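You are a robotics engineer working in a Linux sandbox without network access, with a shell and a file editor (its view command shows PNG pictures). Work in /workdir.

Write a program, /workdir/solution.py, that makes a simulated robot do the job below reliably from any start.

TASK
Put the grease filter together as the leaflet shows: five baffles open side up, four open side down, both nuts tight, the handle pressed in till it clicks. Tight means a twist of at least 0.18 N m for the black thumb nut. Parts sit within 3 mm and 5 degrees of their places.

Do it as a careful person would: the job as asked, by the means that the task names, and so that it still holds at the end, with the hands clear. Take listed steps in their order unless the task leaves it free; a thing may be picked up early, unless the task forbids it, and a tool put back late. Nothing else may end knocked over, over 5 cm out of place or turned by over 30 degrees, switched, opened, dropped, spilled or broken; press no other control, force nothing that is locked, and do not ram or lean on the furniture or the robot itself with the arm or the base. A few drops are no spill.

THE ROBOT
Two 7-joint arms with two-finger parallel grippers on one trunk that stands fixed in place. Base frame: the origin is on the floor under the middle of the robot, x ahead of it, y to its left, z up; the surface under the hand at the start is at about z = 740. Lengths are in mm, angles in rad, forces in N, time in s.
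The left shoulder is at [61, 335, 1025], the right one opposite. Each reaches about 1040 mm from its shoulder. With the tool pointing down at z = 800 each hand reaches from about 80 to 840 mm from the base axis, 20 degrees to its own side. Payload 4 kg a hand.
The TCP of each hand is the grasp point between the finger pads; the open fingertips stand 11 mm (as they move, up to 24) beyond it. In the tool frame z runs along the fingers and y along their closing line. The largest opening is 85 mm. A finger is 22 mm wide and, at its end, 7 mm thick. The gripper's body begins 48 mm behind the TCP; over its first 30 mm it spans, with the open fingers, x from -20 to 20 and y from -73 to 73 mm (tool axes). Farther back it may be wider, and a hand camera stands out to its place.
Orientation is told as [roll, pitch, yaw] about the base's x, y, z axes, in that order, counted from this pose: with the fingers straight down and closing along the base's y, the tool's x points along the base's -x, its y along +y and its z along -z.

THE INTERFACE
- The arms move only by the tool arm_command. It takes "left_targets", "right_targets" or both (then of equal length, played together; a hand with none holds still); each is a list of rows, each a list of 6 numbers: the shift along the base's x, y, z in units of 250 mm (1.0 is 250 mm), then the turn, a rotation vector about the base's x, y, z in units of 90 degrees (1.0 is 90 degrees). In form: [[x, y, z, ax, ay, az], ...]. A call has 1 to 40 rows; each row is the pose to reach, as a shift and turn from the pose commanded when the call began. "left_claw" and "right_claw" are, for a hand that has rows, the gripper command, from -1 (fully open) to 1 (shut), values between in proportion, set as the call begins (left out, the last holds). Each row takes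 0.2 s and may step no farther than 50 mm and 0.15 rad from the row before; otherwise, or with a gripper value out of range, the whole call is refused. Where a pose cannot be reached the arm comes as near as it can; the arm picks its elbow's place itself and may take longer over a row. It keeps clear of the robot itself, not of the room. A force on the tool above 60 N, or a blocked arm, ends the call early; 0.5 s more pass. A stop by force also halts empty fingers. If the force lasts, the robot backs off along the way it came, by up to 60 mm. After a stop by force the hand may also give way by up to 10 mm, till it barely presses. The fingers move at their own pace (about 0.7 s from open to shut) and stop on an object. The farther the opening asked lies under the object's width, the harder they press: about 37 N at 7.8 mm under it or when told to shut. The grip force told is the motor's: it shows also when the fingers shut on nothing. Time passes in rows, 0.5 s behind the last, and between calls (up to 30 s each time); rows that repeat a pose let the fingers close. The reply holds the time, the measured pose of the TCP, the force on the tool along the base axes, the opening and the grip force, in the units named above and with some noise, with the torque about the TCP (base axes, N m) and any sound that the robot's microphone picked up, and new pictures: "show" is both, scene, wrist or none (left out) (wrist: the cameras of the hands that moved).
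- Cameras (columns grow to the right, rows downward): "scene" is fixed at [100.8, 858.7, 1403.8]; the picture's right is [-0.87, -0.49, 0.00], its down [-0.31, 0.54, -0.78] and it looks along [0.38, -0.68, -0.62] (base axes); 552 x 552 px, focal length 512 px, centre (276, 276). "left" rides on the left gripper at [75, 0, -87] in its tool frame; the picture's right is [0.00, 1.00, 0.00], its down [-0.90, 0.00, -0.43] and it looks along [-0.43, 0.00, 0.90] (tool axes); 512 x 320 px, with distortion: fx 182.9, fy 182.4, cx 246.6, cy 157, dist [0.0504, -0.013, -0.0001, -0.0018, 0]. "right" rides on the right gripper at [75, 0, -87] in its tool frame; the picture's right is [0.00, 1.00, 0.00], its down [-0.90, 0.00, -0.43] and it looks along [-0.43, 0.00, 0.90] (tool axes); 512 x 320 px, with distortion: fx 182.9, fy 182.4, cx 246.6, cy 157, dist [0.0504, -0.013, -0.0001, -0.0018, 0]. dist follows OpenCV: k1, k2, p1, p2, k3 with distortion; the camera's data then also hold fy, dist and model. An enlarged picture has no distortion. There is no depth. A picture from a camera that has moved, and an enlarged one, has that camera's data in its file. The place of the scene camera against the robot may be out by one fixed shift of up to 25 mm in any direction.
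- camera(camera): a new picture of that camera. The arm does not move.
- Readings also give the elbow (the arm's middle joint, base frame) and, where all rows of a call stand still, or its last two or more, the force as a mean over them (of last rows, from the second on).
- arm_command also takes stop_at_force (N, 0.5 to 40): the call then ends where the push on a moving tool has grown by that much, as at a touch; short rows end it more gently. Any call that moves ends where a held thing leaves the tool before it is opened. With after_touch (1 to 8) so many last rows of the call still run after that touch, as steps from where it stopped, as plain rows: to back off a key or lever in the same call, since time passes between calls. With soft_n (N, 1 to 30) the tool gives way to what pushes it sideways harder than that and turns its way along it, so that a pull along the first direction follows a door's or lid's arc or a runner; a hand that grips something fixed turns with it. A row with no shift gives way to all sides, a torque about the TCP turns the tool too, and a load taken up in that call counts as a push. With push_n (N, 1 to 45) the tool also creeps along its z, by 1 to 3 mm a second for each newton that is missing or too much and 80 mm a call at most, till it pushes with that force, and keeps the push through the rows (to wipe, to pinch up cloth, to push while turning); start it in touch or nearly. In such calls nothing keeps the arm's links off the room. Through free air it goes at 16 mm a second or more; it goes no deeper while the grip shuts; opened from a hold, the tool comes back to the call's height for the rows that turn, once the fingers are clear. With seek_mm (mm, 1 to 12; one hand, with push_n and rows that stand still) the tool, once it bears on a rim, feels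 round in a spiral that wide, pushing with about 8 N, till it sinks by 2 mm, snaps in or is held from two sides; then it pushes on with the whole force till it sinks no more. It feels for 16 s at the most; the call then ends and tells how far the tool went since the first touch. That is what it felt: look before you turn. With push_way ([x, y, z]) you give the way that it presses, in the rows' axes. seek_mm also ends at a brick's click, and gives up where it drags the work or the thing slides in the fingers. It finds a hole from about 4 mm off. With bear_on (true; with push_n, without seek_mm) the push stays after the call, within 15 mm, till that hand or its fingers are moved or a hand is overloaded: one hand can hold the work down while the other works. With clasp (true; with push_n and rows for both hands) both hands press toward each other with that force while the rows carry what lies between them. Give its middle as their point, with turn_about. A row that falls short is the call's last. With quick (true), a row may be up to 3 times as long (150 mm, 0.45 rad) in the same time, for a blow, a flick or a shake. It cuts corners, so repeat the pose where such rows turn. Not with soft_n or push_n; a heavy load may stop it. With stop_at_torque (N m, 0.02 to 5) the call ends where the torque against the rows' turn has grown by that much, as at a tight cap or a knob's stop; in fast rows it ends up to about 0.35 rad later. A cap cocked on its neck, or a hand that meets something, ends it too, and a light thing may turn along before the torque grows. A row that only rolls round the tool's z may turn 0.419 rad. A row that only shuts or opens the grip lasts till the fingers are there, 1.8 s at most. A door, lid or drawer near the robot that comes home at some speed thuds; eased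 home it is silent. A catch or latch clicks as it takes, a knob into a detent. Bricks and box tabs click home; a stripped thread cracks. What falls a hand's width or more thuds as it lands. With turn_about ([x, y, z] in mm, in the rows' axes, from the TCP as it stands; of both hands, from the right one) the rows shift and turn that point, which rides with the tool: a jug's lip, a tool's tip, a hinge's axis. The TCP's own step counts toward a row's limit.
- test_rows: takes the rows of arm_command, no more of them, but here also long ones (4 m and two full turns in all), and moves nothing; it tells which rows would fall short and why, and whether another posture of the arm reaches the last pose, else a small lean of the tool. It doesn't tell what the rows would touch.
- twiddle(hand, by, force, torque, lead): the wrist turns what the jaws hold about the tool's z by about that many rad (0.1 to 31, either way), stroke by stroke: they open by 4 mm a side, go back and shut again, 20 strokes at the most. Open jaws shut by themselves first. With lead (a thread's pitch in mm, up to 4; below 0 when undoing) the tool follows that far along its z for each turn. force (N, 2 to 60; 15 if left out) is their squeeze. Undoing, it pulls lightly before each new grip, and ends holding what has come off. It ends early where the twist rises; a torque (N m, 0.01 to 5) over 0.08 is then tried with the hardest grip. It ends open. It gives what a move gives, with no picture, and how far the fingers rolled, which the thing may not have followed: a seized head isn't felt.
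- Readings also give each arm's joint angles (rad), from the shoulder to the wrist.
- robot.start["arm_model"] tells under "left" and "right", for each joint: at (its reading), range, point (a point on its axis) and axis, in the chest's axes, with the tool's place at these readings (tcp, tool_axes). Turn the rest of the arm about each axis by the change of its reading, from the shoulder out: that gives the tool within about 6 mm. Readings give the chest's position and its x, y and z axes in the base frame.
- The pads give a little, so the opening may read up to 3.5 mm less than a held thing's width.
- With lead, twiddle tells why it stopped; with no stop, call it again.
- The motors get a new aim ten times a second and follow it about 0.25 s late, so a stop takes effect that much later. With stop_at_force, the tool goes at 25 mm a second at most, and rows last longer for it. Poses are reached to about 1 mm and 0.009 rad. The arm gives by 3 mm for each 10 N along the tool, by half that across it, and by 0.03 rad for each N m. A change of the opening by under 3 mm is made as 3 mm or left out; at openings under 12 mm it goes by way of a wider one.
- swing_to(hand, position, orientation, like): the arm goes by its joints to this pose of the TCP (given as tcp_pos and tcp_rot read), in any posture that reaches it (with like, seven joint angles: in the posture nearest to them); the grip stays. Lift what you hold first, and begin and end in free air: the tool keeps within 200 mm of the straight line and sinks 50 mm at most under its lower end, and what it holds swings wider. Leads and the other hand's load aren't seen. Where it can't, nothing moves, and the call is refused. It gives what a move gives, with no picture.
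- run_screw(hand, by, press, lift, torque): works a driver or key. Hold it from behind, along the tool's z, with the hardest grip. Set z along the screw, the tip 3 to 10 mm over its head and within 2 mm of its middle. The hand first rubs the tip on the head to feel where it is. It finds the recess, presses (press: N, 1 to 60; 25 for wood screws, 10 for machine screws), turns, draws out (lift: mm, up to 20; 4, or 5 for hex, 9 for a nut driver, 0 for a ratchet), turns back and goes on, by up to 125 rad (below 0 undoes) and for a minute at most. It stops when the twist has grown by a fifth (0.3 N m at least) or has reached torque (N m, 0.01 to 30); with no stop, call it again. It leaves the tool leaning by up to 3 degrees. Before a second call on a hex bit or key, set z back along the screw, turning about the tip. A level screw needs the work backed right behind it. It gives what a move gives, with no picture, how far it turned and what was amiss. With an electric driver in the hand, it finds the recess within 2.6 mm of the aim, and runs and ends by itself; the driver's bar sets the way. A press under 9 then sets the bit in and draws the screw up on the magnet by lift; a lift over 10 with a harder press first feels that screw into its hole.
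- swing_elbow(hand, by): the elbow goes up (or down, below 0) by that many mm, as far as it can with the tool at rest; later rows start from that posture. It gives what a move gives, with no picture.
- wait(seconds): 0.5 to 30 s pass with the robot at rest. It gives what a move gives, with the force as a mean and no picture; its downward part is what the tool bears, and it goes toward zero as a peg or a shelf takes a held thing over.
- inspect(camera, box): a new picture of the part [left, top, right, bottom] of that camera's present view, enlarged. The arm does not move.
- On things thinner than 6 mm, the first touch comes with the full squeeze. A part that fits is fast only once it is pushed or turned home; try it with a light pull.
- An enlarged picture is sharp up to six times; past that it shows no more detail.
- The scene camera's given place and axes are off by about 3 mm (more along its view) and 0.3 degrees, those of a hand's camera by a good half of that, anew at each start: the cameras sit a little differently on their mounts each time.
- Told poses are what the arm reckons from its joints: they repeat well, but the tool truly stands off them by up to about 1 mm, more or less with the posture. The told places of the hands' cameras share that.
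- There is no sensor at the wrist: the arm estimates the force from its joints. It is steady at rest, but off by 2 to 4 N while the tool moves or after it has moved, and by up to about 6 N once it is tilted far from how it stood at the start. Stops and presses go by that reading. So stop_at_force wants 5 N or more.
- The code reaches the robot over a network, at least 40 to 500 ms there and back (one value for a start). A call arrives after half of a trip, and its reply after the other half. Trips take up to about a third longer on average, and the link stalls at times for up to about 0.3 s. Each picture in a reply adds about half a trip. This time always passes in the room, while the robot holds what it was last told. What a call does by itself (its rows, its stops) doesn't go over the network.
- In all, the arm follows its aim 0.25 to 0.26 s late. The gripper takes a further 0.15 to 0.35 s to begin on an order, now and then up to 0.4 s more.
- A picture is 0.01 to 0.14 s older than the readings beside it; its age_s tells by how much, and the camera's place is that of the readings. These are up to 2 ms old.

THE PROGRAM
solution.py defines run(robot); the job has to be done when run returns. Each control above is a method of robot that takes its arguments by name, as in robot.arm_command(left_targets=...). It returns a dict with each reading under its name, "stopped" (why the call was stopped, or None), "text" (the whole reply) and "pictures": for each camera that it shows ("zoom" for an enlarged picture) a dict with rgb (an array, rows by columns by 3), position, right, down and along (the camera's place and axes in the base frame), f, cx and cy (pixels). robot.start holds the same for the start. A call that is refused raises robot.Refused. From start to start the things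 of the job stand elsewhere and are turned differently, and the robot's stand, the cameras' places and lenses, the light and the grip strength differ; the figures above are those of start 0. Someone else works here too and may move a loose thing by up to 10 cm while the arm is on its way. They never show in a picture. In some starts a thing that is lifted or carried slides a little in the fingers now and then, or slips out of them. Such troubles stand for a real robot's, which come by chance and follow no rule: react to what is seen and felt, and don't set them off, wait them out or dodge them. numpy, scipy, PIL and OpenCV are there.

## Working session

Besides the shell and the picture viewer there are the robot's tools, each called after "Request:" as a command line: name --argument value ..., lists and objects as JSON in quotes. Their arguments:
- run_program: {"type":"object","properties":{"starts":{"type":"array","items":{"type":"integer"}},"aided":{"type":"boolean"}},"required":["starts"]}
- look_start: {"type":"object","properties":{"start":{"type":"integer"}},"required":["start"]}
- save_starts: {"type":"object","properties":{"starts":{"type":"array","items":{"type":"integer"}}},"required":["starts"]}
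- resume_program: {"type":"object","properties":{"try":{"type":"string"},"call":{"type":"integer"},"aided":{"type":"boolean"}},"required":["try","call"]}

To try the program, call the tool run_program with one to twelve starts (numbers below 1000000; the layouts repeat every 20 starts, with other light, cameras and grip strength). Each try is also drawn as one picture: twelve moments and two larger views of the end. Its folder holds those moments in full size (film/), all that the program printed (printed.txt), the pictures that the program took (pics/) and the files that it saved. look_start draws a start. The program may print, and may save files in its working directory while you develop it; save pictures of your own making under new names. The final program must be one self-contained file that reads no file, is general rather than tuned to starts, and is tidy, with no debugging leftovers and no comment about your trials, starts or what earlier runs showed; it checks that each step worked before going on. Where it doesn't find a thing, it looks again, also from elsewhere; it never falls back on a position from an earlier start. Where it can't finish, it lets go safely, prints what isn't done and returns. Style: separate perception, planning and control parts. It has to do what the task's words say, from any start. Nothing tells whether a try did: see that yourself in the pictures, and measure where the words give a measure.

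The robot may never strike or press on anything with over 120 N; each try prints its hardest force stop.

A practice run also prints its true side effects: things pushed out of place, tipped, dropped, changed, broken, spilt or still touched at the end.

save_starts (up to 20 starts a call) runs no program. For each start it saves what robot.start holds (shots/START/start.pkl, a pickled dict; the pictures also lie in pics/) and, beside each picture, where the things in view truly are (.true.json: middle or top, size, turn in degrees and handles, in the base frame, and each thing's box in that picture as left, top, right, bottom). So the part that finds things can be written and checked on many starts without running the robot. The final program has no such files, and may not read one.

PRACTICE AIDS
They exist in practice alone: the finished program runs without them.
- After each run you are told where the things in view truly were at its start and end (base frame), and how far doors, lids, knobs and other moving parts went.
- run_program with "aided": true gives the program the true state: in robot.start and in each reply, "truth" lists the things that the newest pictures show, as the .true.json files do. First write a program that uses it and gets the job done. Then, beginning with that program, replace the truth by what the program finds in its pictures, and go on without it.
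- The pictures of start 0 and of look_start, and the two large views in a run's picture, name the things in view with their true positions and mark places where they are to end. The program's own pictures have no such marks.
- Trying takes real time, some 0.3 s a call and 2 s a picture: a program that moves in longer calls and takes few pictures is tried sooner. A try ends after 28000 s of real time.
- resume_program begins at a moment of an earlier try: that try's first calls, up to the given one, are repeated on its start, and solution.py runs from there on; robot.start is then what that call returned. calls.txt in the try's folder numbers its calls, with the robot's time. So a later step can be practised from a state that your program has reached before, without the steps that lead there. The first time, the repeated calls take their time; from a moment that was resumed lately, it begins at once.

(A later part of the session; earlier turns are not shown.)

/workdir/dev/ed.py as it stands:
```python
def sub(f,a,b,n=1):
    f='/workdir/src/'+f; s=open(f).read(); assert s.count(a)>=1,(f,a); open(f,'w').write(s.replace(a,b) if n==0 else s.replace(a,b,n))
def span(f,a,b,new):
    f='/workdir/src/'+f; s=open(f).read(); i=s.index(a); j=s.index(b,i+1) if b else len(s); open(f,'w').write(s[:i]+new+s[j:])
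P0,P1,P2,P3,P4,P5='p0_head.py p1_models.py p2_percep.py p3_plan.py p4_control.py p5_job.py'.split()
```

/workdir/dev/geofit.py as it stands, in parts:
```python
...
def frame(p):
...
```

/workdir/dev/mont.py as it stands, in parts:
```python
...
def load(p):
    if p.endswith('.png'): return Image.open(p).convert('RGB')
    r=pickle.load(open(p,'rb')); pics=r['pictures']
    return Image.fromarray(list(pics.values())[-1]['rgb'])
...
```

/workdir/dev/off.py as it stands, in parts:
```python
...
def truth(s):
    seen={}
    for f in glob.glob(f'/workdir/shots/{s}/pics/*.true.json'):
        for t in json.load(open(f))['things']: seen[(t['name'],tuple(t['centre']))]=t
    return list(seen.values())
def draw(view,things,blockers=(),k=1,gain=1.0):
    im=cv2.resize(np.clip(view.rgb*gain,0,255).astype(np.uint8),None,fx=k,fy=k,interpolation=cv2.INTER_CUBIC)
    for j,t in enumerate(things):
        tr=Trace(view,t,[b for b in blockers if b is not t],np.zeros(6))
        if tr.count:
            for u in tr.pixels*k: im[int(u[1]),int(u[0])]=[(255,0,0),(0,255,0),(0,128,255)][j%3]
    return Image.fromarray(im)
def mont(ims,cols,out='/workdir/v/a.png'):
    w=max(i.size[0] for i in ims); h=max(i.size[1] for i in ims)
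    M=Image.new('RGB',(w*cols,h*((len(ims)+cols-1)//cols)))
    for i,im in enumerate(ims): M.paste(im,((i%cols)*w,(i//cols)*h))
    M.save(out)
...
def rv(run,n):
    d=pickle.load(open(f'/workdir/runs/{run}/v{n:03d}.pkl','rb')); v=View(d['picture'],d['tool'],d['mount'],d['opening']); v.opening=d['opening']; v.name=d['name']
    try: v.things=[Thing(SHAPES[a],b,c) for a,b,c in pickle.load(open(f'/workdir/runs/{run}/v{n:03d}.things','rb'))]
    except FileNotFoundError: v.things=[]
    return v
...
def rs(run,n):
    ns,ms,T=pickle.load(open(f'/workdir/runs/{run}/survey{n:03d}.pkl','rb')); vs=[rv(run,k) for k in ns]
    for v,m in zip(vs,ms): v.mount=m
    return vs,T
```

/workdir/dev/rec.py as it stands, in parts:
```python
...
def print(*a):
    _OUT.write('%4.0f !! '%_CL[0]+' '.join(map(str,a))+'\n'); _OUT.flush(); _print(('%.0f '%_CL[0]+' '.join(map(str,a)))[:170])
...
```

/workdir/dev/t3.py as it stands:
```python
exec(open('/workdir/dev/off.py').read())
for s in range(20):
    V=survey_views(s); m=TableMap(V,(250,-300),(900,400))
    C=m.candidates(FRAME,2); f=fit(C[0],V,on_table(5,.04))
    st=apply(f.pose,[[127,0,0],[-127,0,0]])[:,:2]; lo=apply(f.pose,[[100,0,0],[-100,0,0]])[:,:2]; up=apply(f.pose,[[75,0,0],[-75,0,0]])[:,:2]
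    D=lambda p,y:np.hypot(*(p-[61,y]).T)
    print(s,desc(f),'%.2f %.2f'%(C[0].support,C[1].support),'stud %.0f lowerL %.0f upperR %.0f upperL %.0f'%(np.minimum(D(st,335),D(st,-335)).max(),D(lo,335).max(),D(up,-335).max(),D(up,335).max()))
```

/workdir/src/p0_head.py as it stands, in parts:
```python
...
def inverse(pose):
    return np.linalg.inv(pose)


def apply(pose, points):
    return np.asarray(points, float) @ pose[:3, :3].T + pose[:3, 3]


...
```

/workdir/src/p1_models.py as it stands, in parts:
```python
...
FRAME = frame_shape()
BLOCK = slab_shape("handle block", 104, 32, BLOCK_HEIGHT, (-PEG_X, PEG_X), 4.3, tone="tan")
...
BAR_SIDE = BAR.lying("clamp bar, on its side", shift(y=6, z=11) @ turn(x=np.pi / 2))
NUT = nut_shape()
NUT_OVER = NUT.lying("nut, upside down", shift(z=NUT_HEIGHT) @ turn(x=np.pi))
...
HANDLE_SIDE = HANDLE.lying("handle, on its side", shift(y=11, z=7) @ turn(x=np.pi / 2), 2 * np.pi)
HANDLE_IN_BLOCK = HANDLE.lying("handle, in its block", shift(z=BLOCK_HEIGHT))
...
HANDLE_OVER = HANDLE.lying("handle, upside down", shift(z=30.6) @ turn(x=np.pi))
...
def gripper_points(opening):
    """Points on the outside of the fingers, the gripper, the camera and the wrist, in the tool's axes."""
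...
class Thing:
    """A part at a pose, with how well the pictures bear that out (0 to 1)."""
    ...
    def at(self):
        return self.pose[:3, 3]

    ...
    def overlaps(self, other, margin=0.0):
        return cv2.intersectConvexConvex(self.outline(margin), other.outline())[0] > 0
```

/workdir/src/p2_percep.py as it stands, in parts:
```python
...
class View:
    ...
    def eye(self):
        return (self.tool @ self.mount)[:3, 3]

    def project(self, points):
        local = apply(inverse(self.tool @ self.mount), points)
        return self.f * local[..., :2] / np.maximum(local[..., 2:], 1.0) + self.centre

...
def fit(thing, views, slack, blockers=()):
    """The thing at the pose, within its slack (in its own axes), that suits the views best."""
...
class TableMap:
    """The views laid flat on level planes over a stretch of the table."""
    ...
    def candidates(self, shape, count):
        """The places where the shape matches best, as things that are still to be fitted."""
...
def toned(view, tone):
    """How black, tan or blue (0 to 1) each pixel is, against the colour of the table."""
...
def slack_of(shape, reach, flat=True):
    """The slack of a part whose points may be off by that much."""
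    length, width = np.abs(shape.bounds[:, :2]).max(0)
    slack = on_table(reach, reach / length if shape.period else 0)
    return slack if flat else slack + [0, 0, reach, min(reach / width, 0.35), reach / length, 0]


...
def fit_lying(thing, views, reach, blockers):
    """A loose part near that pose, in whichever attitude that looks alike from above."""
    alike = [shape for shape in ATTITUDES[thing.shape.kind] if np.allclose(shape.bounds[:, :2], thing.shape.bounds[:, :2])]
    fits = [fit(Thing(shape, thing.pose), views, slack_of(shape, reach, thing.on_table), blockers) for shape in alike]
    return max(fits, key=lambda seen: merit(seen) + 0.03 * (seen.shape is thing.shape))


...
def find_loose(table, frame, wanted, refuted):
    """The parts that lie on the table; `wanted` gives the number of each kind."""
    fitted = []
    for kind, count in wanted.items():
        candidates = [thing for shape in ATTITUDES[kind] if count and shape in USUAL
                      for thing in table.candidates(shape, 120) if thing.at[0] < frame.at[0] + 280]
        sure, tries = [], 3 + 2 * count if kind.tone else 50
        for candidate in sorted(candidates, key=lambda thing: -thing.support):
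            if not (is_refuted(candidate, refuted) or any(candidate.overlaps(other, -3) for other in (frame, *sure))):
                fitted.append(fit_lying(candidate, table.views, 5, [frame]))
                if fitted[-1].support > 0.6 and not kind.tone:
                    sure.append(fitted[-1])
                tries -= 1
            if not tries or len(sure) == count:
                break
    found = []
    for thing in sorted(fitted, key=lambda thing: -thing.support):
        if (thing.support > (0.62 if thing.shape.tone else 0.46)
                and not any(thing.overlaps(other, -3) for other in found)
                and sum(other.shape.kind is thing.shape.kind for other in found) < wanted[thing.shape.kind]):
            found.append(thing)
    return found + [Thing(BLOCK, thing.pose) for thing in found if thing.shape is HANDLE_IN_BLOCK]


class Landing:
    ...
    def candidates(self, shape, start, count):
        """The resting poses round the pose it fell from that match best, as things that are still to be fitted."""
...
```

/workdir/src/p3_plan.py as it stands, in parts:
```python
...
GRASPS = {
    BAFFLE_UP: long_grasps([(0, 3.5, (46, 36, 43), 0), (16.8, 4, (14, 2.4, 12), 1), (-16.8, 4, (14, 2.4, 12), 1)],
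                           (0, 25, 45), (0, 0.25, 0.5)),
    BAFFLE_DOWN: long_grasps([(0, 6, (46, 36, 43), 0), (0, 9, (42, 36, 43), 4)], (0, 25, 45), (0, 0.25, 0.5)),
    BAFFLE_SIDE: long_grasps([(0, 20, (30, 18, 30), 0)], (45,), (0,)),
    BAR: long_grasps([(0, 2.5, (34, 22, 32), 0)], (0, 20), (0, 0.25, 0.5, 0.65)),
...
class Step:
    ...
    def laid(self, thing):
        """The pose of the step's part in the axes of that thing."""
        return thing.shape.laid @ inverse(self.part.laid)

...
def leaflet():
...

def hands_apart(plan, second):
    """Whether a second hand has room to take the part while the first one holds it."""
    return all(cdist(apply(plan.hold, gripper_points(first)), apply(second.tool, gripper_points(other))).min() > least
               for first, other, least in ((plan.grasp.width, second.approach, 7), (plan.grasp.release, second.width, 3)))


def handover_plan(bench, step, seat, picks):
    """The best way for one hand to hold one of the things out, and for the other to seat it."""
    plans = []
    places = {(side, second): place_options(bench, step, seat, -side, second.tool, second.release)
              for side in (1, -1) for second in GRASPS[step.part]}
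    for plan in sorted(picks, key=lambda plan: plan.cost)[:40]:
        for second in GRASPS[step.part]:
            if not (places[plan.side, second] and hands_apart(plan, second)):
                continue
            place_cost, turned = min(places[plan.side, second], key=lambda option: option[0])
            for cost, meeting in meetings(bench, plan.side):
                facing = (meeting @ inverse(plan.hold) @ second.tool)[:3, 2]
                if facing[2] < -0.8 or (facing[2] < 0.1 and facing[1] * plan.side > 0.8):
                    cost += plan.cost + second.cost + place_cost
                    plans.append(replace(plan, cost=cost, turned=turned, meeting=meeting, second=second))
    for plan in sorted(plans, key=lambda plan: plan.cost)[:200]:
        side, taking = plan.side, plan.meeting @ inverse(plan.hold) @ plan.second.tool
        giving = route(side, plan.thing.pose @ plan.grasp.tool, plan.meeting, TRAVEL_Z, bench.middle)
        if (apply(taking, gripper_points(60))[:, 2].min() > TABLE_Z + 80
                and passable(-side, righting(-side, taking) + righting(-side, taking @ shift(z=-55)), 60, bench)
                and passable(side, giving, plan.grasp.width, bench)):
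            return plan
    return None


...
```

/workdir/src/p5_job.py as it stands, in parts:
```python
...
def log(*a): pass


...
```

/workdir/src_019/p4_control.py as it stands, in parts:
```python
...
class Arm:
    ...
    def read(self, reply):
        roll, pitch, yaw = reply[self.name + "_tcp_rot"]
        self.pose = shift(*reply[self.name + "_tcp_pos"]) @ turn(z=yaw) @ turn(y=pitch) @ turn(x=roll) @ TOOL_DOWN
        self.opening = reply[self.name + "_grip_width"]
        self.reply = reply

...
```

```bash
cd /workdir; grep -v '~' runs/021_start42/log.txt | cut -c1-210 | awk 'NR<22 || /!!/ || /survey/ || /nut/ || /handle/ || /plan/'
```

```text
  54 survey
     #1-23
     <frame [574.8  56.4 740. ] 1.9 s=0.58>
     <down [ 546.8 -265.9  740. ] 179.5 s=0.92>
     <down [ 539.7 -189.   740. ] 4.1 s=0.90>
     <down [ 680.1 -346.5  740. ] 171.2 s=0.87>
     <nut [ 350.7 -148.6  740. ] 0.0 s=0.81>
     <handle block [ 401.6 -251.2  740. ] 90.3 s=0.78>
     <handle, on its side [ 417.  -373.1  740. ] 152.9 s=0.77>
     <down [ 517.8 -112.6  740. ] 174.3 s=0.73>
     <clamp bar [362.3 335.6 740. ] 77.3 s=0.73>
     <up [475.  556.6 740. ] 153.5 s=0.67>
     <up [619.6 246.9 740. ] -1.3 s=0.66>
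     <up [550.1 392.6 740. ] 174.4 s=0.66>
     <up [564.5 457.4 740. ] 0.0 s=0.66>
     <nut, upside down [378.6 103.5 740. ] 0.0 s=0.63>
     <up [546.1 325.7 740. ] 0.7 s=0.60>
     <obstacle [687. 761. 740.] 0.0 s=1.00>
     <obstacle [ 462. -591.  740.] 0.0 s=1.00>
     <obstacle [ 557. -601.  740.] 0.0 s=1.00>
     <obstacle [ 501. -601.  740.] 0.0 s=1.00>
  54 plan side 1 cost 8.3 <up [619.6 246.9 740. ] -1.3 s=0.66> grasp [ 25.  -16.8   5.5] tilt 0 w 2 seat [-100.    0.    3.]
 125 plan side 1 cost 8.5 <up [546.1 325.7 740. ] 0.7 s=0.60> grasp [25.  16.8  5.5] tilt 0 w 2 seat [100.   0.   3.]
 169 plan side 1 cost 3.9 <up [548.4 388.8 740. ] 174.4 s=0.66> grasp [0.  0.  3.8] tilt 0 w 36 seat [50.  0.  3.]
 209 plan side 1 cost 4.2 <up [475.  556.6 740. ] 153.5 s=0.67> grasp [0.  0.  3.8] tilt 0 w 36 seat [0. 0. 3.]
 263 plan side 1 cost 4.3 <up [565.8 455.1 740. ] 0.1 s=0.66> grasp [0.  0.  3.8] tilt 0 w 36 seat [-50.   0.   3.]
 298 plan side 1 cost 6.8 <down [ 517.8 -112.6  740. ] 174.3 s=0.73> grasp [-25.    0.    6.3] tilt 0 w 36 seat [75.   0.  12.3]
 312 !! Setback with the baffles, open side down: the left arm stopped: stopped in row 3 (left hand): the held thing left the tool; the commanded pose is now the measured one
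 360 survey
     <nut [ 351.  -148.5  740. ] 0.0 s=0.83>
     <handle, on its side [ 416.8 -373.4  740. ] 152.8 s=0.79>
     <handle block [ 401.7 -251.2  740. ] 90.1 s=0.79>
     <nut [379.9 102.1 740. ] 0.0 s=0.62>
 360 plan side 1 cost 7.4 <down [ 521.6 -113.8  740. ] 173.2 s=0.73> grasp [25.   0.   6.3] tilt 0 w 36 seat [75.   0.  12.3]
 429 plan side -1 cost 7.3 <down [ 539.4 -187.5  740. ] 4.1 s=0.87> grasp [25.   0.   6.3] tilt 0 w 36 seat [-75.    0.   12.3]
 476 plan side -1 cost 4.1 <down [ 545.3 -263.9  740. ] 179.6 s=0.88> grasp [0.  0.  6.3] tilt 0 w 36 seat [25.   0.  12.3]
 492 !! Setback with the baffles, open side down: the right arm stopped: stopped in row 3 (right hand): the held thing left the tool; the commanded pose is now the measured one
 540 survey
     <handle block [ 401.5 -251.4  740. ] 90.4 s=0.79>
     <nut [ 350.5 -148.3  740. ] 0.0 s=0.79>
     <handle, on its side [ 417. -373.  740.] 152.8 s=0.77>
 540 plan side -1 cost 7.9 <down [ 680.  -346.4  740. ] 171.1 s=0.89> grasp [-25.    0.    6.3] tilt 0 w 36 seat [-25.    0.   12.3]
 610 plan side -1 cost 6.8 <up [ 547.7 -210.9  740. ] 178.6 s=0.75> grasp [-45.    0.    3.8] tilt 0 w 36 seat [25.   0.  12.3] handover
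 697 plan side 1 cost 3.7 <clamp bar [362.1 334.7 740. ] 77.5 s=0.76> grasp [0.  0.  3.7] tilt 0 w 22 seat [ 0.   0.  30.4]
 734 plan side 1 cost 6.7 <nut [ 350.5 -148.3  740. ] 0.0 s=0.79> grasp [0. 0. 4.] tilt 0 w 28 seat [127.    0.   42.4]
 741 examine #126 #127 <nut [ 349.  -146.6  740. ] 0.0 s=0.74> [-1.5  1.7  0.   0.   0.   0. ]
 748 lifted #128 <nut [ 348.8 -146.9  817.7] -0.2 s=0.85>
 751 hold #129 <nut [703.7  61.  814.6] -6.5 s=0.76> [-0.4  0.7  1.3 -0.  -0.   0. ]
 752 hold #130 <nut [702.5  61.  801.6] -6.5 s=0.86> [-0.   0.   0.3  0.  -0.  -0. ]
1007 confirm #131 <nut [701.8  60.5 782.4] -6.8 s=0.66> [ 0.5 -0.4  0.   0.   0.   0. ]
1007 !! Setback with the thumb nuts: no part for the thumb nuts is to be seen
1051 survey
     <handle block [ 401.4 -250.9  740. ] 90.3 s=0.79>
     <handle, on its side [ 416.7 -373.1  740. ] 152.8 s=0.77>
1051 !! Setback with the thumb nuts: no part for the thumb nuts is to be seen
1101 survey
     <handle, on its side [ 416.9 -373.3  740. ] 152.8 s=0.78>
     <handle block [ 401.6 -251.3  740. ] 90.3 s=0.76>
     <nut [379.9 102.4 740. ] 0.0 s=0.65>
1101 plan side 1 cost 0.5 <nut [379.9 102.4 740. ] 0.0 s=0.65> grasp [0. 0. 4.] tilt 0 w 28 seat [-127.     0.    42.4]
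1117 examine #164 #165 <nut [379.4 101.5 740. ] 0.0 s=0.77> [-0.4 -0.8  0.   0.   0.   0. ]
1127 lifted #166 <nut [379.3 101.6 817.7] 0.0 s=0.73>
1128 hold #167 <nut [449.1  52.8 813. ] 2.7 s=0.80> [ 0.1 -0.1 -0.7 -0.   0.  -0. ]
1130 hold #168 <nut [447.5  53.  801. ] 2.7 s=0.77> [-0.   0.1 -0.3 -0.  -0.  -0. ]
1383 confirm #169 <nut [448.5  52.6 782.4] 2.7 s=0.67> [ 0.1 -0.5  0.   0.   0.  -0. ]
1383 plan side -1 cost 5.0 <handle, on its side [ 416.9 -373.3  740. ] 152.8 s=0.78> grasp [36.   5.5  3.9] tilt 0 w 16 seat [ 0.   0.  42.4] handover
1397 examine #170 #171 <handle, on its side [ 416.  -371.3  740. ] 152.6 s=0.73> [ 1.7 -1.4  0.   0.   0.  -0.3]
1407 lifted #172 <handle, on its side [ 415.7 -371.6  817.6] 152.1 s=0.82>
1418 handover #173 <handle, upright [463.5   0.7 942. ] 180.0 s=0.86>(up [ 8. -5.]) [ 2.4 -1.4  2.8 -2.8 -4.6 -0. ]
1445 hold #174 <handle, upright [573.9  57.5 827.6] 1.5 s=0.58> [-1.6 -0.   0.2  0.   0.  -0.1]
1446 hold #175 <handle, upright [573.1  56.3 798. ] 1.5 s=0.52> [-1.5 -0.   0.2 -0.  -0.2  0. ]
1457 confirm #176 <handle, upright [574.6  56.5 782.4] 1.6 s=0.80> [ 0.2 -0.2  0.   0.   0.   0. ]
1462 !! The filter is assembled.
```

```bash
cd /workdir; cat dev/off.py; cat dev/sh.py; python3 dev/sh.py 021_start42 2 1 126 127 164 165
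```

```text
import sys,pickle,glob,json,time,numpy as np
np.set_printoptions(precision=2,suppress=True,linewidth=160)
for f in sorted(glob.glob('/workdir/src/p*.py')): exec(compile(open(f).read(),f,'exec'))
from PIL import Image, ImageDraw
MOUNT=shift(75,0,-87); _a=np.radians(25.5)
MOUNT[:3,:3]=np.column_stack([[0,1,0],[-np.cos(_a),0,-np.sin(_a)],[-np.sin(_a),0,np.cos(_a)]])
def mkview(p,opening=85,mount=None): return View(p,camera_pose(p)@inverse(MOUNT),MOUNT if mount is None else mount,opening)
def survey_views(s):
    f=glob.glob(f'/workdir/runs/00[89]_start{s}/survey.pkl')[0]
    return [mkview(p) for h,r,p in pickle.load(open(f,'rb'))]
def truth(s):
    seen={}
    for f in glob.glob(f'/workdir/shots/{s}/pics/*.true.json'):
        for t in json.load(open(f))['things']: seen[(t['name'],tuple(t['centre']))]=t
    return list(seen.values())
def draw(view,things,blockers=(),k=1,gain=1.0):
    im=cv2.resize(np.clip(view.rgb*gain,0,255).astype(np.uint8),None,fx=k,fy=k,interpolation=cv2.INTER_CUBIC)
    for j,t in enumerate(things):
        tr=Trace(view,t,[b for b in blockers if b is not t],np.zeros(6))
        if tr.count:
            for u in tr.pixels*k: im[int(u[1]),int(u[0])]=[(255,0,0),(0,255,0),(0,128,255)][j%3]
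    return Image.fromarray(im)
def mont(ims,cols,out='/workdir/v/a.png'):
    w=max(i.size[0] for i in ims); h=max(i.size[1] for i in ims)
    M=Image.new('RGB',(w*cols,h*((len(ims)+cols-1)//cols)))
    for i,im in enumerate(ims): M.paste(im,((i%cols)*w,(i//cols)*h))
    M.save(out)
def mosaic(m,h=14):
    tot=0;W=1e-6
    for v,px,w in m.laid_flat(h): tot=tot+sample(v.rgb,px)*w[...,None]**3; W=W+w**3
    return (tot/W[...,None]).astype(np.uint8)
def desc(t): return '%s (%.1f %.1f %.1f) %.1f s=%.2f'%(t.shape.name,*t.at,np.degrees(heading(t.pose)),t.support)

def rec_views(s,kind,name=None):
    f=sorted(glob.glob(f'/workdir/runs/01[01]_start{s}/survey.pkl'))[-1]
    return [View(p,t,m,o) for n,k,p,t,m,o in pickle.load(open(f,'rb')) if k==kind and name in (None,n)]
def cal_views(s):
    out={}
    for n in ('right','left'):
        m=true_mount(rec_views(s,'fingers',n)); out[n]=rec_views(s,'survey',n)
        for v in out[n]: v.told=v.mount; v.mount=m
    return out
FR={0:(489,-54,177),1:(550,-22,91),2:(572,55,2),3:(518,69,170),4:(663,115,177),5:(579,-92,175),6:(505,82,92),7:(559,29,90),8:(546,78,96),9:(485,22,88),10:(664,54,90),11:(528,-79,80),12:(502,-26,88),13:(540,121,165),14:(650,34,178),15:(425,111,89),16:(609,-58,87),17:(572,80,92),18:(449,56,1.5),19:(548,88,85)}
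def frame0(s): x,y,a=FR[s%20]; return Thing(FRAME,flat_pose(x,y,np.radians(a)))
SHAPES={v.name:v for v in list(globals().values()) if isinstance(v,Shape)}
def rv(run,n):
    d=pickle.load(open(f'/workdir/runs/{run}/v{n:03d}.pkl','rb')); v=View(d['picture'],d['tool'],d['mount'],d['opening']); v.opening=d['opening']; v.name=d['name']
    try: v.things=[Thing(SHAPES[a],b,c) for a,b,c in pickle.load(open(f'/workdir/runs/{run}/v{n:03d}.things','rb'))]
    except FileNotFoundError: v.things=[]
    return v
def d6(T): return np.r_[T[:3,3],np.degrees(rotvec(T))]
def rs(run,n):
    ns,ms,T=pickle.load(open(f'/workdir/runs/{run}/survey{n:03d}.pkl','rb')); vs=[rv(run,k) for k in ns]
    for v,m in zip(vs,ms): v.mount=m
    return vs,T
# sh.py run cols scale n n n ...   (negative n: no overlay)
exec(open('/workdir/dev/off.py').read())
ims=[]
for n in map(int,sys.argv[4:]):
    v=rv(sys.argv[1],abs(n)); T=v.things if n>0 else []
    im=draw(v,T,T,k=float(sys.argv[3]),gain=190/np.percentile(v.grey,90)); ImageDraw.Draw(im).text((3,3),str(abs(n)),fill=(255,255,0)); ims.append(im)
mont(ims,int(sys.argv[2]))
```

View /workdir/v/a.png

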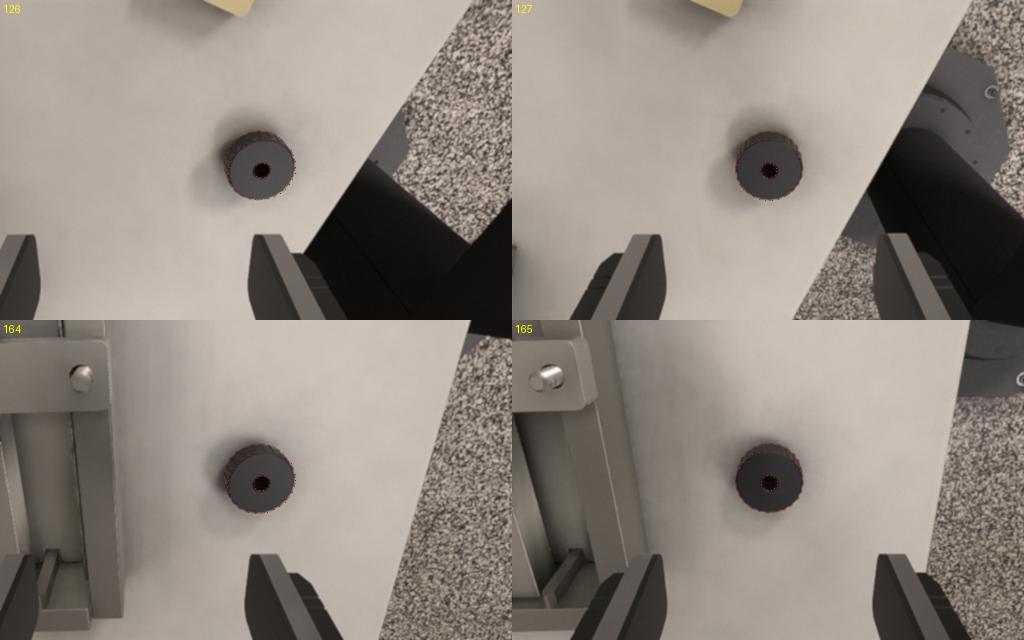

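```bash
cd /workdir; nproc; cat > /tmp/t5.py <<'E'
exec(open('/workdir/dev/off.py').read())
import os
from multiprocessing import Pool
def one(a):
    run,n=a
    vs,T=rs(run,n); table=TableMap(vs,(120,-720),(940,860)); frame=Thing(FRAME,T[0][1])
    out=[]
    for shape in (NUT,HANDLE_SIDE,HANDLE_IN_BLOCK,BLOCK):
        c=[t for t in table.candidates(shape,120) if t.at[0]<frame.at[0]+280 and not t.overlaps(frame,-3)][:6]
        for t in c:
            f=fit(t,vs,slack_of(shape,5),[frame])
            o=fit(Thing(NUT_OVER,t.pose),vs,slack_of(shape,5),[frame]).support if shape is NUT else 0
            key={NUT:'nut',HANDLE_SIDE:'handle, lying',HANDLE_IN_BLOCK:'in its block',BLOCK:'handle block'}[shape]
            true=any((key in nm or nm==shape.name) and np.linalg.norm(p[:2,3]-f.at[:2])<8 for nm,p,s,b in T)
            out.append((run,n,shape.name,true,t.support,f.support,o,f.at[:2]))
    return out
jobs=[(os.path.basename(os.path.dirname(f)),int(f[-7:-4])) for f in sorted(glob.glob('/workdir/runs/0[12]*/survey*.pkl')) if os.path.basename(os.path.dirname(f))[:3] in('017','019','020','021')]
with Pool(8) as P: R=sum(P.map(one,jobs),[])
pickle.dump(R,open('/tmp/toned.pkl','wb'))
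print(len(jobs))
for nm in sorted({r[2] for r in R}):
    A=np.array([r[4:7] for r in R if r[2]==nm and r[3]]); 
    print(nm,'true',len(A),'tone',np.percentile(A[:,0],[0,5,50]),'edge',np.percentile(A[:,1],[0,5,50]),'over-up',np.percentile(A[:,2]-A[:,1],[50,95,100]))
    F=sorted([r for r in R if r[2]==nm and not r[3]],key=lambda r:-r[4]-r[5])[:10]
    for r in F: print('    false',r[0],r[1],'%.2f %.2f'%r[4:6],r[7].round())
E
time python3 /tmp/t5.py
```

```text
2
39
handle block true 35 tone [0.46 0.83 0.89] edge [0.54 0.74 0.81] over-up [-0.81 -0.74 -0.54]
    false 019_start32 102 0.87 0.38 [ 559. -668.]
    false 019_start32 1 0.87 0.36 [ 560. -665.]
    false 019_start32 51 0.85 0.38 [ 502. -668.]
    false 019_start32 102 0.85 0.38 [ 503. -668.]
    false 019_start40 1 0.86 0.36 [ 503. -666.]
    false 019_start32 74 0.85 0.37 [ 502. -668.]
    false 019_start32 1 0.86 0.35 [ 502. -667.]
    false 019_start32 51 0.86 0.34 [ 556. -668.]
    false 019_start32 74 0.86 0.32 [ 556. -668.]
    false 019_start41 1 0.88 0.30 [ 556. -665.]
handle, in its block true 5 tone [0.71 0.72 0.73] edge [0.79 0.8  0.88] over-up [-0.88 -0.8  -0.79]
    false 019_start32 102 0.81 0.45 [ 455. -257.]
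    false 020_start49 1 0.63 0.55 [ 377. -677.]
    false 019_start30 56 0.69 0.46 [ 672. -565.]
    false 019_start30 1 0.72 0.43 [ 673. -661.]
    false 019_start30 56 0.69 0.45 [ 672. -551.]
    false 019_start30 56 0.72 0.42 [ 673. -661.]
    false 019_start30 56 0.73 0.40 [ 672. -534.]
    false 020_start49 1 0.58 0.55 [ 377. -658.]
    false 019_start30 1 0.71 0.42 [ 672. -534.]
    false 019_start32 74 0.75 0.37 [ 457. -259.]
handle, on its side true 30 tone [0.75 0.75 0.83] edge [0.65 0.68 0.77] over-up [-0.77 -0.68 -0.65]
    false 019_start41 1 0.52 0.44 [ 410. -677.]
    false 019_start32 102 0.49 0.46 [ 411. -679.]
    false 020_start43 1 0.52 0.43 [768.   9.]
    false 021_start42 132 0.44 0.51 [ 431. -347.]
    false 019_start32 74 0.56 0.38 [ 478. -251.]
    false 020_start47 1 0.51 0.43 [ 461. -677.]
    false 021_start42 148 0.44 0.49 [ 430. -347.]
    false 021_start42 91 0.45 0.48 [ 430. -347.]
    false 019_start32 1 0.49 0.43 [ 411. -678.]
    false 021_start42 57 0.44 0.48 [ 430. -347.]
nut true 65 tone [0.8  0.82 0.9 ] edge [0.54 0.65 0.81] over-up [-0.14 -0.04  0.1 ]
    false 020_start42 1 0.87 0.62 [380. 102.]
    false 021_start42 132 0.87 0.61 [380. 102.]
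    false 021_start42 91 0.85 0.59 [380. 102.]
    false 019_start30 56 0.66 0.63 [869.  -3.]
    false 019_start30 1 0.69 0.59 [869.  -3.]
    false 019_start32 102 0.66 0.43 [ 525. -708.]
    false 021_start42 57 0.62 0.47 [820.  12.]
    false 019_start35 1 0.64 0.43 [ 285. -307.]
    false 020_start47 1 0.62 0.44 [ 384. -406.]
    false 021_start42 1 0.59 0.48 [819.  12.]
real	4m14.185s
user	7m45.161s
sys	0m12.811s
```

```bash
cd /workdir; cat dev/x_ho.py; awk '$2>725 && $2<745' runs/021_start42/calls.txt | head -20; head -3 runs/021_start42/calls.txt; python3 /tmp/t3.py 2>&1 | head -12
```

```text
def run(robot):
    st=robot.start
    _print(st['right_tcp_pos'],st['right_tcp_rot'],st['right_joint angles'],st['right_elbow'])
    base=dict(robot.wait(seconds=0.5)); base['pictures']=dict(robot.camera(camera='right')['pictures'])
    class P:
        start=base
        def __getattr__(s,k): return getattr(robot,k)
    R=Arm(P(),'right')
    b=Bench(frame=Thing(FRAME,flat_pose(535,16.7,np.radians(179.5))),middle=np.array([660.4,115]))
    h=Thing(HANDLE_FLAT,flat_pose(434,-180.6,np.radians(78.1))); b.loose=[h]
    step=leaflet()[-1]
    plan=next_plan(b,step,[h],step.seats,(1,-1))
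    giver=plan.meeting@plan.hold
    _print(plan.side,giver,np.degrees(heading(plan.meeting)))
    for p in glide(-1,R.aim,giver):
        s=R.command([p])
        _print(p[:3,3],np.array(R.reply['right_joint angles']).round(2).tolist(),round(spin(-1,p),2),round(np.linalg.norm(to_wrist(-1,p))),s)
        if s: _print(R.reply['text'][-700:]); break
481 725.7 s arm_command
482 726.7 s arm_command
483 727.7 s arm_command
484 729.8 s arm_command
485 731.6 s arm_command
486 732.6 s arm_command
487 734.5 s arm_command
488 734.6 s inspect
489 739.1 s arm_command
490 739.1 s inspect
491 740.8 s arm_command
492 740.8 s inspect
493 742.2 s arm_command
494 743.2 s arm_command
1 1.0 s arm_command
2 5.7 s swing_to
3 6.4 s arm_command
0    -1 giver x,z [-0. -0. -1.] [ 0.  1. -0.] taker [-1.   0.   0.2] [-0.2  0.  -1. ] [472.1  -0.1 985.5] 16 14
0    1 giver x,z [-0.  0. -1.] [ 0. -1. -0.] taker [1.  0.  0.2] [ 0.2  0.  -1. ] [387.9   0.1 985.5] 16 14
0 handle | handle, on its side fail 0 [ 5.   5.  31.2] 0.0s
0    -1 giver x,z [-0. -0. -1.] [ 0.  1. -0.] taker [-0. -0. -1.] [-0. -1.  0.] [430.   31.9 981. ] 14 14
0    1 giver x,z [-0.  0. -1.] [ 0. -1. -0.] taker [-0.  0. -1.] [-0.  1.  0.] [430.  -31.9 981. ] 14 14
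0 handle | handle, upside down fail 0 [5.4 5.4 5.4] 0.0s
0    -1 giver x,z [-0. -0. -1.] [ 0.  1. -0.] taker [-1.  0.  0.] [-0. -1.  0.] [430.   18.5 945. ] 27.5 27.5
0    1 giver x,z [-0.  0. -1.] [ 0. -1. -0.] taker [1. 0. 0.] [-0.  1.  0.] [430.  -18.5 945. ] 27.5 27.5
0 thumb nuts | nut, upside down fail 0 [0.  0.  1.9] 0.2s
0    -1 giver x,z [ 1. -0. -0.] [ 0.  1. -0.] taker [ 1. -0. -0.] [-0.  0. -1.] [385.    1.5 965.7] 12 22
0    -1 giver x,z [ 1. -0. -0.] [ 0.  1. -0.] taker [ 1. -0. -0.] [-0.  0. -1.] [385.    1.5 965.7] 12 22
0 clamp bar | clamp bar, on its side fail 0 [ 9.9  9.9 12.2] 0.1s
```

```bash
cd /workdir; cat > /tmp/t6.py <<'E'
exec(open('/workdir/dev/off.py').read())
S=leaflet()
for step,shape in ((S[5],HANDLE_SIDE),(S[5],HANDLE_OVER),(S[4],NUT_OVER),(S[3],BAR_SIDE)):
  th=Thing(shape,np.eye(4)); print(shape.name)
  for g in GRASPS[shape][:4 if shape is not NUT_OVER else 1]:
    hold=inverse(step.laid(th))@g.tool
    print('  ',[tuple(round(cdist(apply(hold,gripper_points(a)),apply(s.tool,gripper_points(b))).min(),1).item() for a,b in ((g.width,s.approach),(g.release,s.width))) for s in GRASPS[step.part][:8]])
E
python3 /tmp/t6.py; grep -n "def hand_over" -A32 src_019/p5_job.py; grep -n "def handover_plan" -B3 -A30 src_019/p3_plan.py
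```

```text
handle, on its side
   [(4.3, 3.6), (4.2, 3.5), (4.3, 3.6), (9.1, 8.5)]
   [(4.3, 3.6), (4.2, 3.5), (4.3, 3.6), (9.1, 8.5)]
   [(4.3, 3.6), (9.1, 8.5), (4.3, 3.6), (4.2, 3.5)]
   [(4.3, 3.6), (9.1, 8.5), (4.3, 3.6), (4.2, 3.5)]
handle, upside down
   [(14.5, 14.4), (17.1, 16.9), (14.5, 14.4), (14.6, 14.7)]
   [(14.5, 14.4), (14.6, 14.7), (14.5, 14.4), (17.1, 16.9)]
nut, upside down
   [(1.7, 2.7), (1.7, 1.9), (2.7, 2.2), (4.9, 4.7), (10.1, 9.2), (4.9, 4.7), (2.7, 2.2), (1.7, 1.9)]
clamp bar, on its side
   [(23.1, 23.0), (24.0, 25.4), (25.0, 24.9), (26.3, 25.4), (3.9, 3.2), (6.0, 6.7), (6.1, 6.8), (8.0, 5.9)]
   [(23.1, 23.0), (13.3, 12.0), (4.5, 6.0), (4.8, 5.9), (43.1, 43.0), (28.5, 28.5), (12.8, 14.6), (7.3, 11.8)]
160:    def hand_over(self, plan):
161-        """Turns the handle upright and passes it to the other hand."""
162-        giver, taker = self.arms[plan.side], self.arms[-plan.side]
163-        giver.move(placed_at(giver.aim, z=TABLE_Z + 205))
164-        giver.move(*turn_then_lean(giver.side, giver.aim, plan.meeting @ plan.hold), rest=1)
165-        station = raised(plan.meeting @ plan.second.tool, 55)
166-        self.travel(taker, station, opening=85)
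167-        try:
168-            handle = Thing(HANDLE, giver.pose @ inverse(plan.hold))
169-            view = taker.look_at(handle.corners)
170-            handle = fit(handle, [view], [4, 4, 4, 0.1, 0.03, 0.03], [Thing(gripper_shape(giver.opening), giver.pose)])
171-            log("handover", view, handle, handle.at - plan.meeting[:3, 3])
172-            if handle.support < 0.4:
173-                raise Trouble("the handle is not to be seen in the hand")
174-            self.close_on(taker, flat_pose(*handle.at[:2], heading(handle.pose), handle.at[2]) @ plan.second.tool,
175-                          plan.second)
176-        except Trouble:
177-            self.release(taker)
178-            taker.move(station)
179-            self.park(taker)
180-            raise
181-        self.held[taker.side] = plan.second, placed_at(taker.aim, *plan.thing.at[:2], TABLE_Z + 52)
182-        self.release(giver)
183-        self.park(giver)
184-
185-    # ---- fitting
186-
187-    def align(self, arm, step, hold, reach):
188-        """Sees the frame and the held part in one view. Gives the tool's pose in the part's axes."""
189-        view = arm.look(SEAT_BOX)
190-        part = Thing(step.part, view.tool @ inverse(hold))
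191-        seen = fit_in_hand(part, view)
192-        log("hold", view, seen, inverse(part.pose) @ seen.pose)
281-    return None
282-
283-
284:def handover_plan(bench, step, seat, picks):
285-    """The best way for one hand to hold a lying handle upright, and for the other to seat it."""
286-    plans = []
287-    for thing, options in picks:
288-        for (cost, side, grasp), yaw, second in product(options, np.arange(12) * np.pi / 6, GRASPS[HANDLE]):
289-            meeting = flat_pose(min(430, bench.middle[0] - 30), 0, yaw, TABLE_Z + 200)
290-            plan = Plan(cost + second.cost, thing, side, grasp, seat, None, meeting, second)
291-            start, giver, taker = raised(thing.pose @ grasp.tool, 180), meeting @ plan.hold, meeting @ second.tool
292-            if -side * giver[1, 2] < 0.8 or not within_reach(-side, raised(taker, 60)):
293-                continue
294-            for more, turned in place_options(bench, step, seat, -side, second.tool, second.release):
295-                more += 10 * abs(giver[0, 2]) + abs(spin(side, start) - spin(side, giver))
296-                more += abs(spin(-side, taker) - spin(-side, bench.frame.pose @ turned @ second.tool))
297-                plans.append((replace(plan, cost=plan.cost + more, turned=turned), start, giver))
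298-    for plan, start, giver in sorted(plans, key=lambda entry: entry[0].cost):
299-        if passable(plan.side, turn_then_lean(plan.side, start, giver), plan.grasp.width, bench):
300-            return plan
301-    return None
302-
303-
304-def next_plan(bench, step, things, seats, sides):
305-    """The plan for the most awkward of the seats that can be served, so that it has first choice."""
306-    picks = [(thing, pick_options(bench, thing, sides)) for thing in things]
307-    planner = handover_plan if things[0].shape is HANDLE_FLAT else direct_plan
308-    plans = [planner(bench, step, seat, picks) for seat in seats]
309-    return max(filter(None, plans), key=lambda plan: plan.cost, default=None)
310-
311-
312-WALL_GRASPS = [grasp_at(s * STUD_X, t * 45, 23, yaw, 0, 26, 13.3, 26)
313-               for s in (1, -1) for t in (1, -1) for yaw in (np.pi / 2, -np.pi / 2)]
314-
```

```bash
cd /workdir; python3 - <<'E'
exec(open('/workdir/dev/ed.py').read())
span(P3,"def hands_apart(","def handover_plan(",'''def hand_room(plan, second):
    """How far apart the hands stay while the second one takes the part from the first."""
    return min(cdist(apply(plan.hold, gripper_points(first)), apply(second.tool, gripper_points(other))).min()
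               for first, other in ((plan.grasp.width, second.approach), (plan.grasp.release, second.width)))


''')
sub(P3,"""            if not (places[plan.side, second] and hands_apart(plan, second)):
                continue
""","""            room = hand_room(plan, second) if places[plan.side, second] else 0
            if room < 3:
                continue
""")
sub(P3,"cost += plan.cost + second.cost + place_cost\n","cost += plan.cost + second.cost + place_cost + 0.5 * max(0, 10 - room)\n")
sub(P2,'''                fitted.append(fit_lying(candidate, table.views, 5, [frame]))
                if fitted[-1].support > 0.6 and not kind.tone:
                    sure.append(fitted[-1])
''','''                seen = fit_lying(candidate, table.views, 5, [frame])
                if kind.tone:
                    seen.support = (seen.support + candidate.support) / 2
                elif seen.support > 0.6:
                    sure.append(seen)
                fitted.append(seen)
''')
sub(P2,"(0.62 if thing.shape.tone else 0.46)","(0.66 if thing.shape.tone else 0.46)")
E
grep -h -A8 ' handover #' runs/019*/log.txt | grep -E 'handover|hold' | cut -c1-150 | head -24; python3 dev/sh.py 021_start42 2 1 173 174 175 176
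```

```text
1406 handover #111 <handle, upright [427.4   0.5 942.2] -180.0 s=0.79> [-2.6  0.5  2.2]
1433 hold #112 <handle, upright [656.3  54.4 826.4] -89.4 s=0.69> [-1.2 -0.2 -0.   0.  -0.1  0.1]
1435 hold #113 <handle, upright [657.7  54.9 797.8] -89.5 s=0.72> [-1.2  0.   0.3  0.  -0.1 -0. ]
1185 handover #106 <handle, upright [429.3   0.1 945.4] -179.9 s=0.85> [-0.7  0.1  5.4]
1211 hold #107 <handle, upright [524.7 -79.8 826.3] -99.8 s=0.80> [ 0.1 -0.1 -0.5  0.   0.1  0.2]
1213 hold #108 <handle, upright [523.8 -80.1 793.2] -100.0 s=0.93> [ 0.   0.  -4.  -0.1 -3.8 -0.1]
1395 handover #145 <handle, upright [427.4  -1.7 944. ] -0.5 s=0.82> [-2.6 -1.7  4. ]
1419 hold #146 <handle, upright [500.8 -26.4 826.9] -91.6 s=0.77> [ 1.   0.  -0.   0.   0.2  0.1]
1420 hold #147 <handle, upright [499.6 -26.6 794.7] -91.4 s=0.77> [ 1.   0.  -2.5  0.   0.   0.1]
1252 handover #89 <handle, upright [429.5   0.4 940. ] 179.6 s=0.82> [-0.5  0.4 -0. ]
1278 hold #90 <handle, upright [603.7 186.3 828. ] 177.0 s=0.78> [ 0.1 -0.   0.5  0.  -0.   0.2]
1280 hold #91 <handle, upright [604.4 186.  796.9] 177.0 s=0.87> [-0.5 -0.  -0.8 -0.   0.9 -0.1]
1215 handover #87 <handle, upright [396.5  -1.7 941.9] 0.1 s=0.79> [ 2.2 -1.7  1.9]
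1241 hold #88 <handle, upright [421.9 109.4 826.7] 88.8 s=0.75> [-0.5  0.2 -0.   0.2  0.1  0.1]
1243 hold #89 <handle, upright [421.8 111.3 796.1] 88.7 s=0.83> [ 1.1 -0.  -0.7  0.  -1.1 -0. ]
1053 handover #87 <handle, upright [428.    1.9 944.9] 0.5 s=0.90> [-2.   1.9  4.9]
1077 hold #88 <handle, upright [602.7 -60.1 826.6] -92.7 s=0.80> [ 0.6 -0.1 -0.3  0.   0.  -0.1]
1078 hold #89 <handle, upright [601.8 -60.9 796. ] -92.6 s=0.86> [ 0.5 -0.  -1.6  0.   2.   0.1]
1179 handover #108 <handle, upright [430.2  -0.5 940.3] 179.7 s=0.84> [ 0.2 -0.5  0.3]
1204 hold #109 <handle, upright [569.4  80.6 827.6] -87.9 s=0.78> [-0.1  0.   0.3 -0.1  0.   0.4]
1205 hold #110 <handle, upright [568.8  80.8 797.4] -88.4 s=0.78> [-0.1 -0.1 -0.1  0.   0.1  0.1]
1279 handover #135 <handle, upright [419.2   0.3 946.1] -179.4 s=0.68> [-1.3  0.3  6.1]
1301 hold #136 <handle, upright [448.1  57.4 824.1] -178.7 s=0.87> [ 0.   0.2 -2.5 -0.  -0.8  0.1]
1303 hold #137 <handle, upright [448.   56.8 793.5] -178.2 s=0.92> [-0.1  0.  -3.7  0.  -3.2 -0. ]
```

View /workdir/v/a.png

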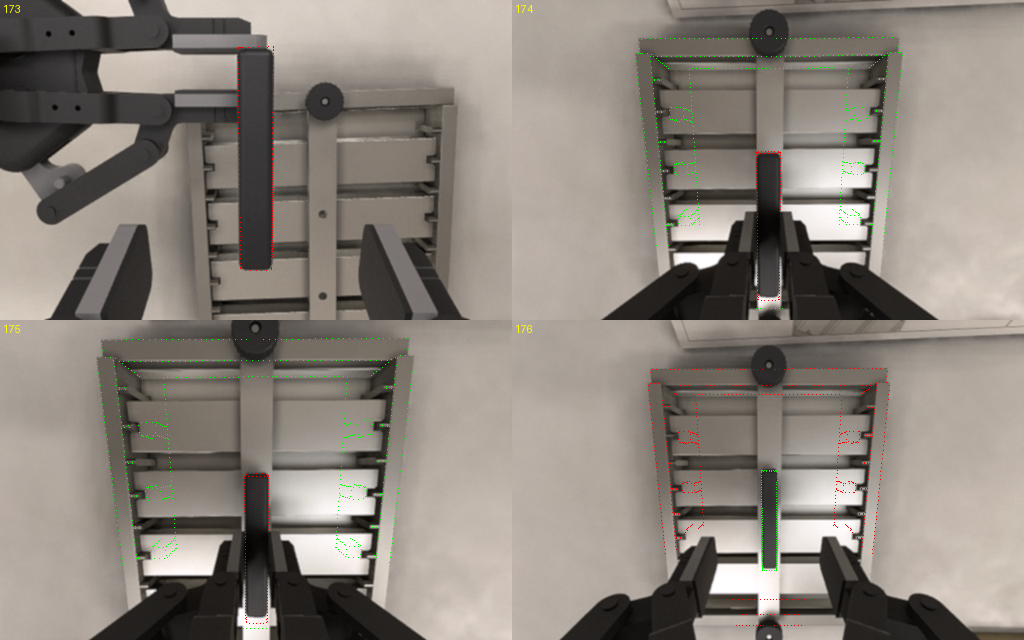

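```bash
cd /workdir; python3 - <<'E'
exec(open('/workdir/dev/off.py').read())
for s in (0,2):
    for t in truth(s):
        if 'handle' in t['name'] or 'nut' in t['name']: print({k:v for k,v in t.items() if k!='box'})
import re
for run in sorted(glob.glob('runs/019*'))+['runs/021_start42']:
    L=open(run+'/log.txt').read()
    m=re.search(r'confirm #(\d+) <handle',L); h=re.findall(r'hold #(\d+) <handle',L)
    print(run,m and m.group(1),h,re.findall(r'pressed.*',L)[-1:], re.findall(r'lowered.*',L)[-1][-42:],'sought' in L[L.rfind('lowered'):])
E
```

```text
runs/019_start30 114 ['112', '113'] ['pressed l [658.   49.7 828.8] w=14.1 F=[-14.3, 4.4, 31.5]  [ 1.3  0.1 -2.7  0.5  0.   0. ]'] 0.3, 0.8]  [ 0.7  0.1 -7.4  0.1  0.   0. ] False
runs/019_start31 109 ['107', '108'] ['pressed l [526.2 -82.2 831.5] w=14.0 F=[-11.2, 8.1, 31.9]  [-1.2 -2.5 -0.6  0.2 -0.2 -0.1]'] ouch [ -1.4  -0.6 -12.1  -0.   -0.2  -0. ] True
runs/019_start32 148 ['146', '147'] ['pressed r [500.9 -21.5 829.6] w=13.9 F=[-7.1, -3.8, 32.6]  [ 1.7  0.8 -0.6 -0.5  0.2 -0.1]'] .3, -1.5]  [ 0.6 -0.2 -8.3 -0.2  0.4  0.1] False
runs/019_start33 None [] [] 0.1, 2.0]  [ 0.4  0.5 -5.5 -0.1  0.1  0.1] False
runs/019_start34 92 ['90', '91'] ['pressed l [604.7 185.9 826.4] w=14.0 F=[-7.3, 2.4, 32.3]  [0.5 0.2 0.3 0.1 0.6 0.1]'] 0.6, 0.1]  [-0.1 -0.5 -7.5  0.2  0.3  0. ] False
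runs/019_start35 90 ['88', '89'] ['pressed r [422.1 112.4 827.6] w=14.1 F=[-6.4, -10.5, 32.4]  [ 2.  -0.4 -0.5 -0.3  0.4  0.2]'] .4]  [  0.1   0.3 -10.2  -0.3   0.   -0.2] False
runs/019_start36 90 ['88', '89'] ['pressed r [602.3 -57.2 829.3] w=13.9 F=[-12.6, -4.3, 32.2]  [ 0.3  0.1 -1.1 -0.5  0.3  0.1]'] 1.4, 0.0]  [ 0.7  0.  -7.8  0.   0.4 -0.2] False
runs/019_start37 111 ['109', '110'] ['pressed l [569.5  81.  826.5] w=14.0 F=[-10.4, 6.6, 33.0]  [ 0.7  0.6 -0.3 -0.2  0.3 -0.1]'] 0.0, 0.9]  [ 0.3  0.6 -7.7 -0.   0.3  0. ] False
runs/019_start38 138 ['136', '137'] ['pressed l [445.4  56.8 832.2] w=14.1 F=[-8.0, 8.2, 31.9]  [-0.4 -0.3  0.3 -0.2 -0.8 -0. ]'] .2, -0.9]  [ 1.  -0.7 -7.3 -0.3 -0.2  0.1] False
runs/019_start39 108 ['106', '107'] ['pressed l [542.3  86.4 825.9] w=13.9 F=[-10.0, 5.3, 32.6]  [ 0.9 -0.3  0.3 -0.   0.5 -0.1]'] 0.6, 1.1]  [ 0.4  0.  -7.5  0.1  0.2  0. ] False
runs/019_start40 90 ['88', '89'] ['pressed l [487.2 -48.7 826.9] w=13.9 F=[-13.6, 2.9, 31.5]  [ 2.1 -3.7 -6.7 -0.6 -1.   0.5]'] ouch [  1.1  -0.1 -12.4  -0.2  -0.1  -0.1] True
runs/019_start41 90 ['88', '89'] ['pressed l [546.2 -23.1 829.6] w=14.0 F=[-11.3, 8.9, 32.6]  [-0.1  0.  -0.9  0.3  0.3 -0.1]'] 0.1, 1.4]  [ 0.3 -0.1 -7.4  0.1 -0.   0.1] False
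runs/021_start42 176 ['174', '175'] ['pressed l [571.9  55.8 830.7] w=14.1 F=[-11.2, 6.6, 33.3]  [ 0.5  0.6 -2.7 -0.1  0.7 -0.2]'] 0.6, 2.5]  [ 1.6  0.3 -7.   0.   0.1 -0.1] False
```

```bash
cd /workdir; python3 - <<'E'
exec(open('/workdir/dev/off.py').read())
for s in (0,1,2):
  for f in glob.glob(f'/workdir/shots/{s}/pics/*scene*.true.json'):
    for t in json.load(open(f))['things']:
        if 'handle' in t['name'] or 'nut' in t['name']: print({k:v for k,v in t.items() if k!='box'})
ims=[]
for run,n in (('021_start42',170),('021_start42',171),('021_start42',173),('021_start42',172)):
    v=rv(run,n); T=v.things or rv(run,n+1).things
    px=v.project(T[0].corners); c=px.mean(0); c=np.clip(c,(128,80),(384,240))
    im=draw(v,[],k=2,gain=330/np.percentile(v.grey,90)).crop((2*c[0]-256,2*c[1]-200,2*c[0]+256,2*c[1]+200)); ims.append(im)
mont(ims,2)
E
ls shots | head -30 | tr '\n' ' '
```

```text
0 1 10 11 12 13 14 15 16 17 18 19 2 3 4 5 6 7 8 9 
```

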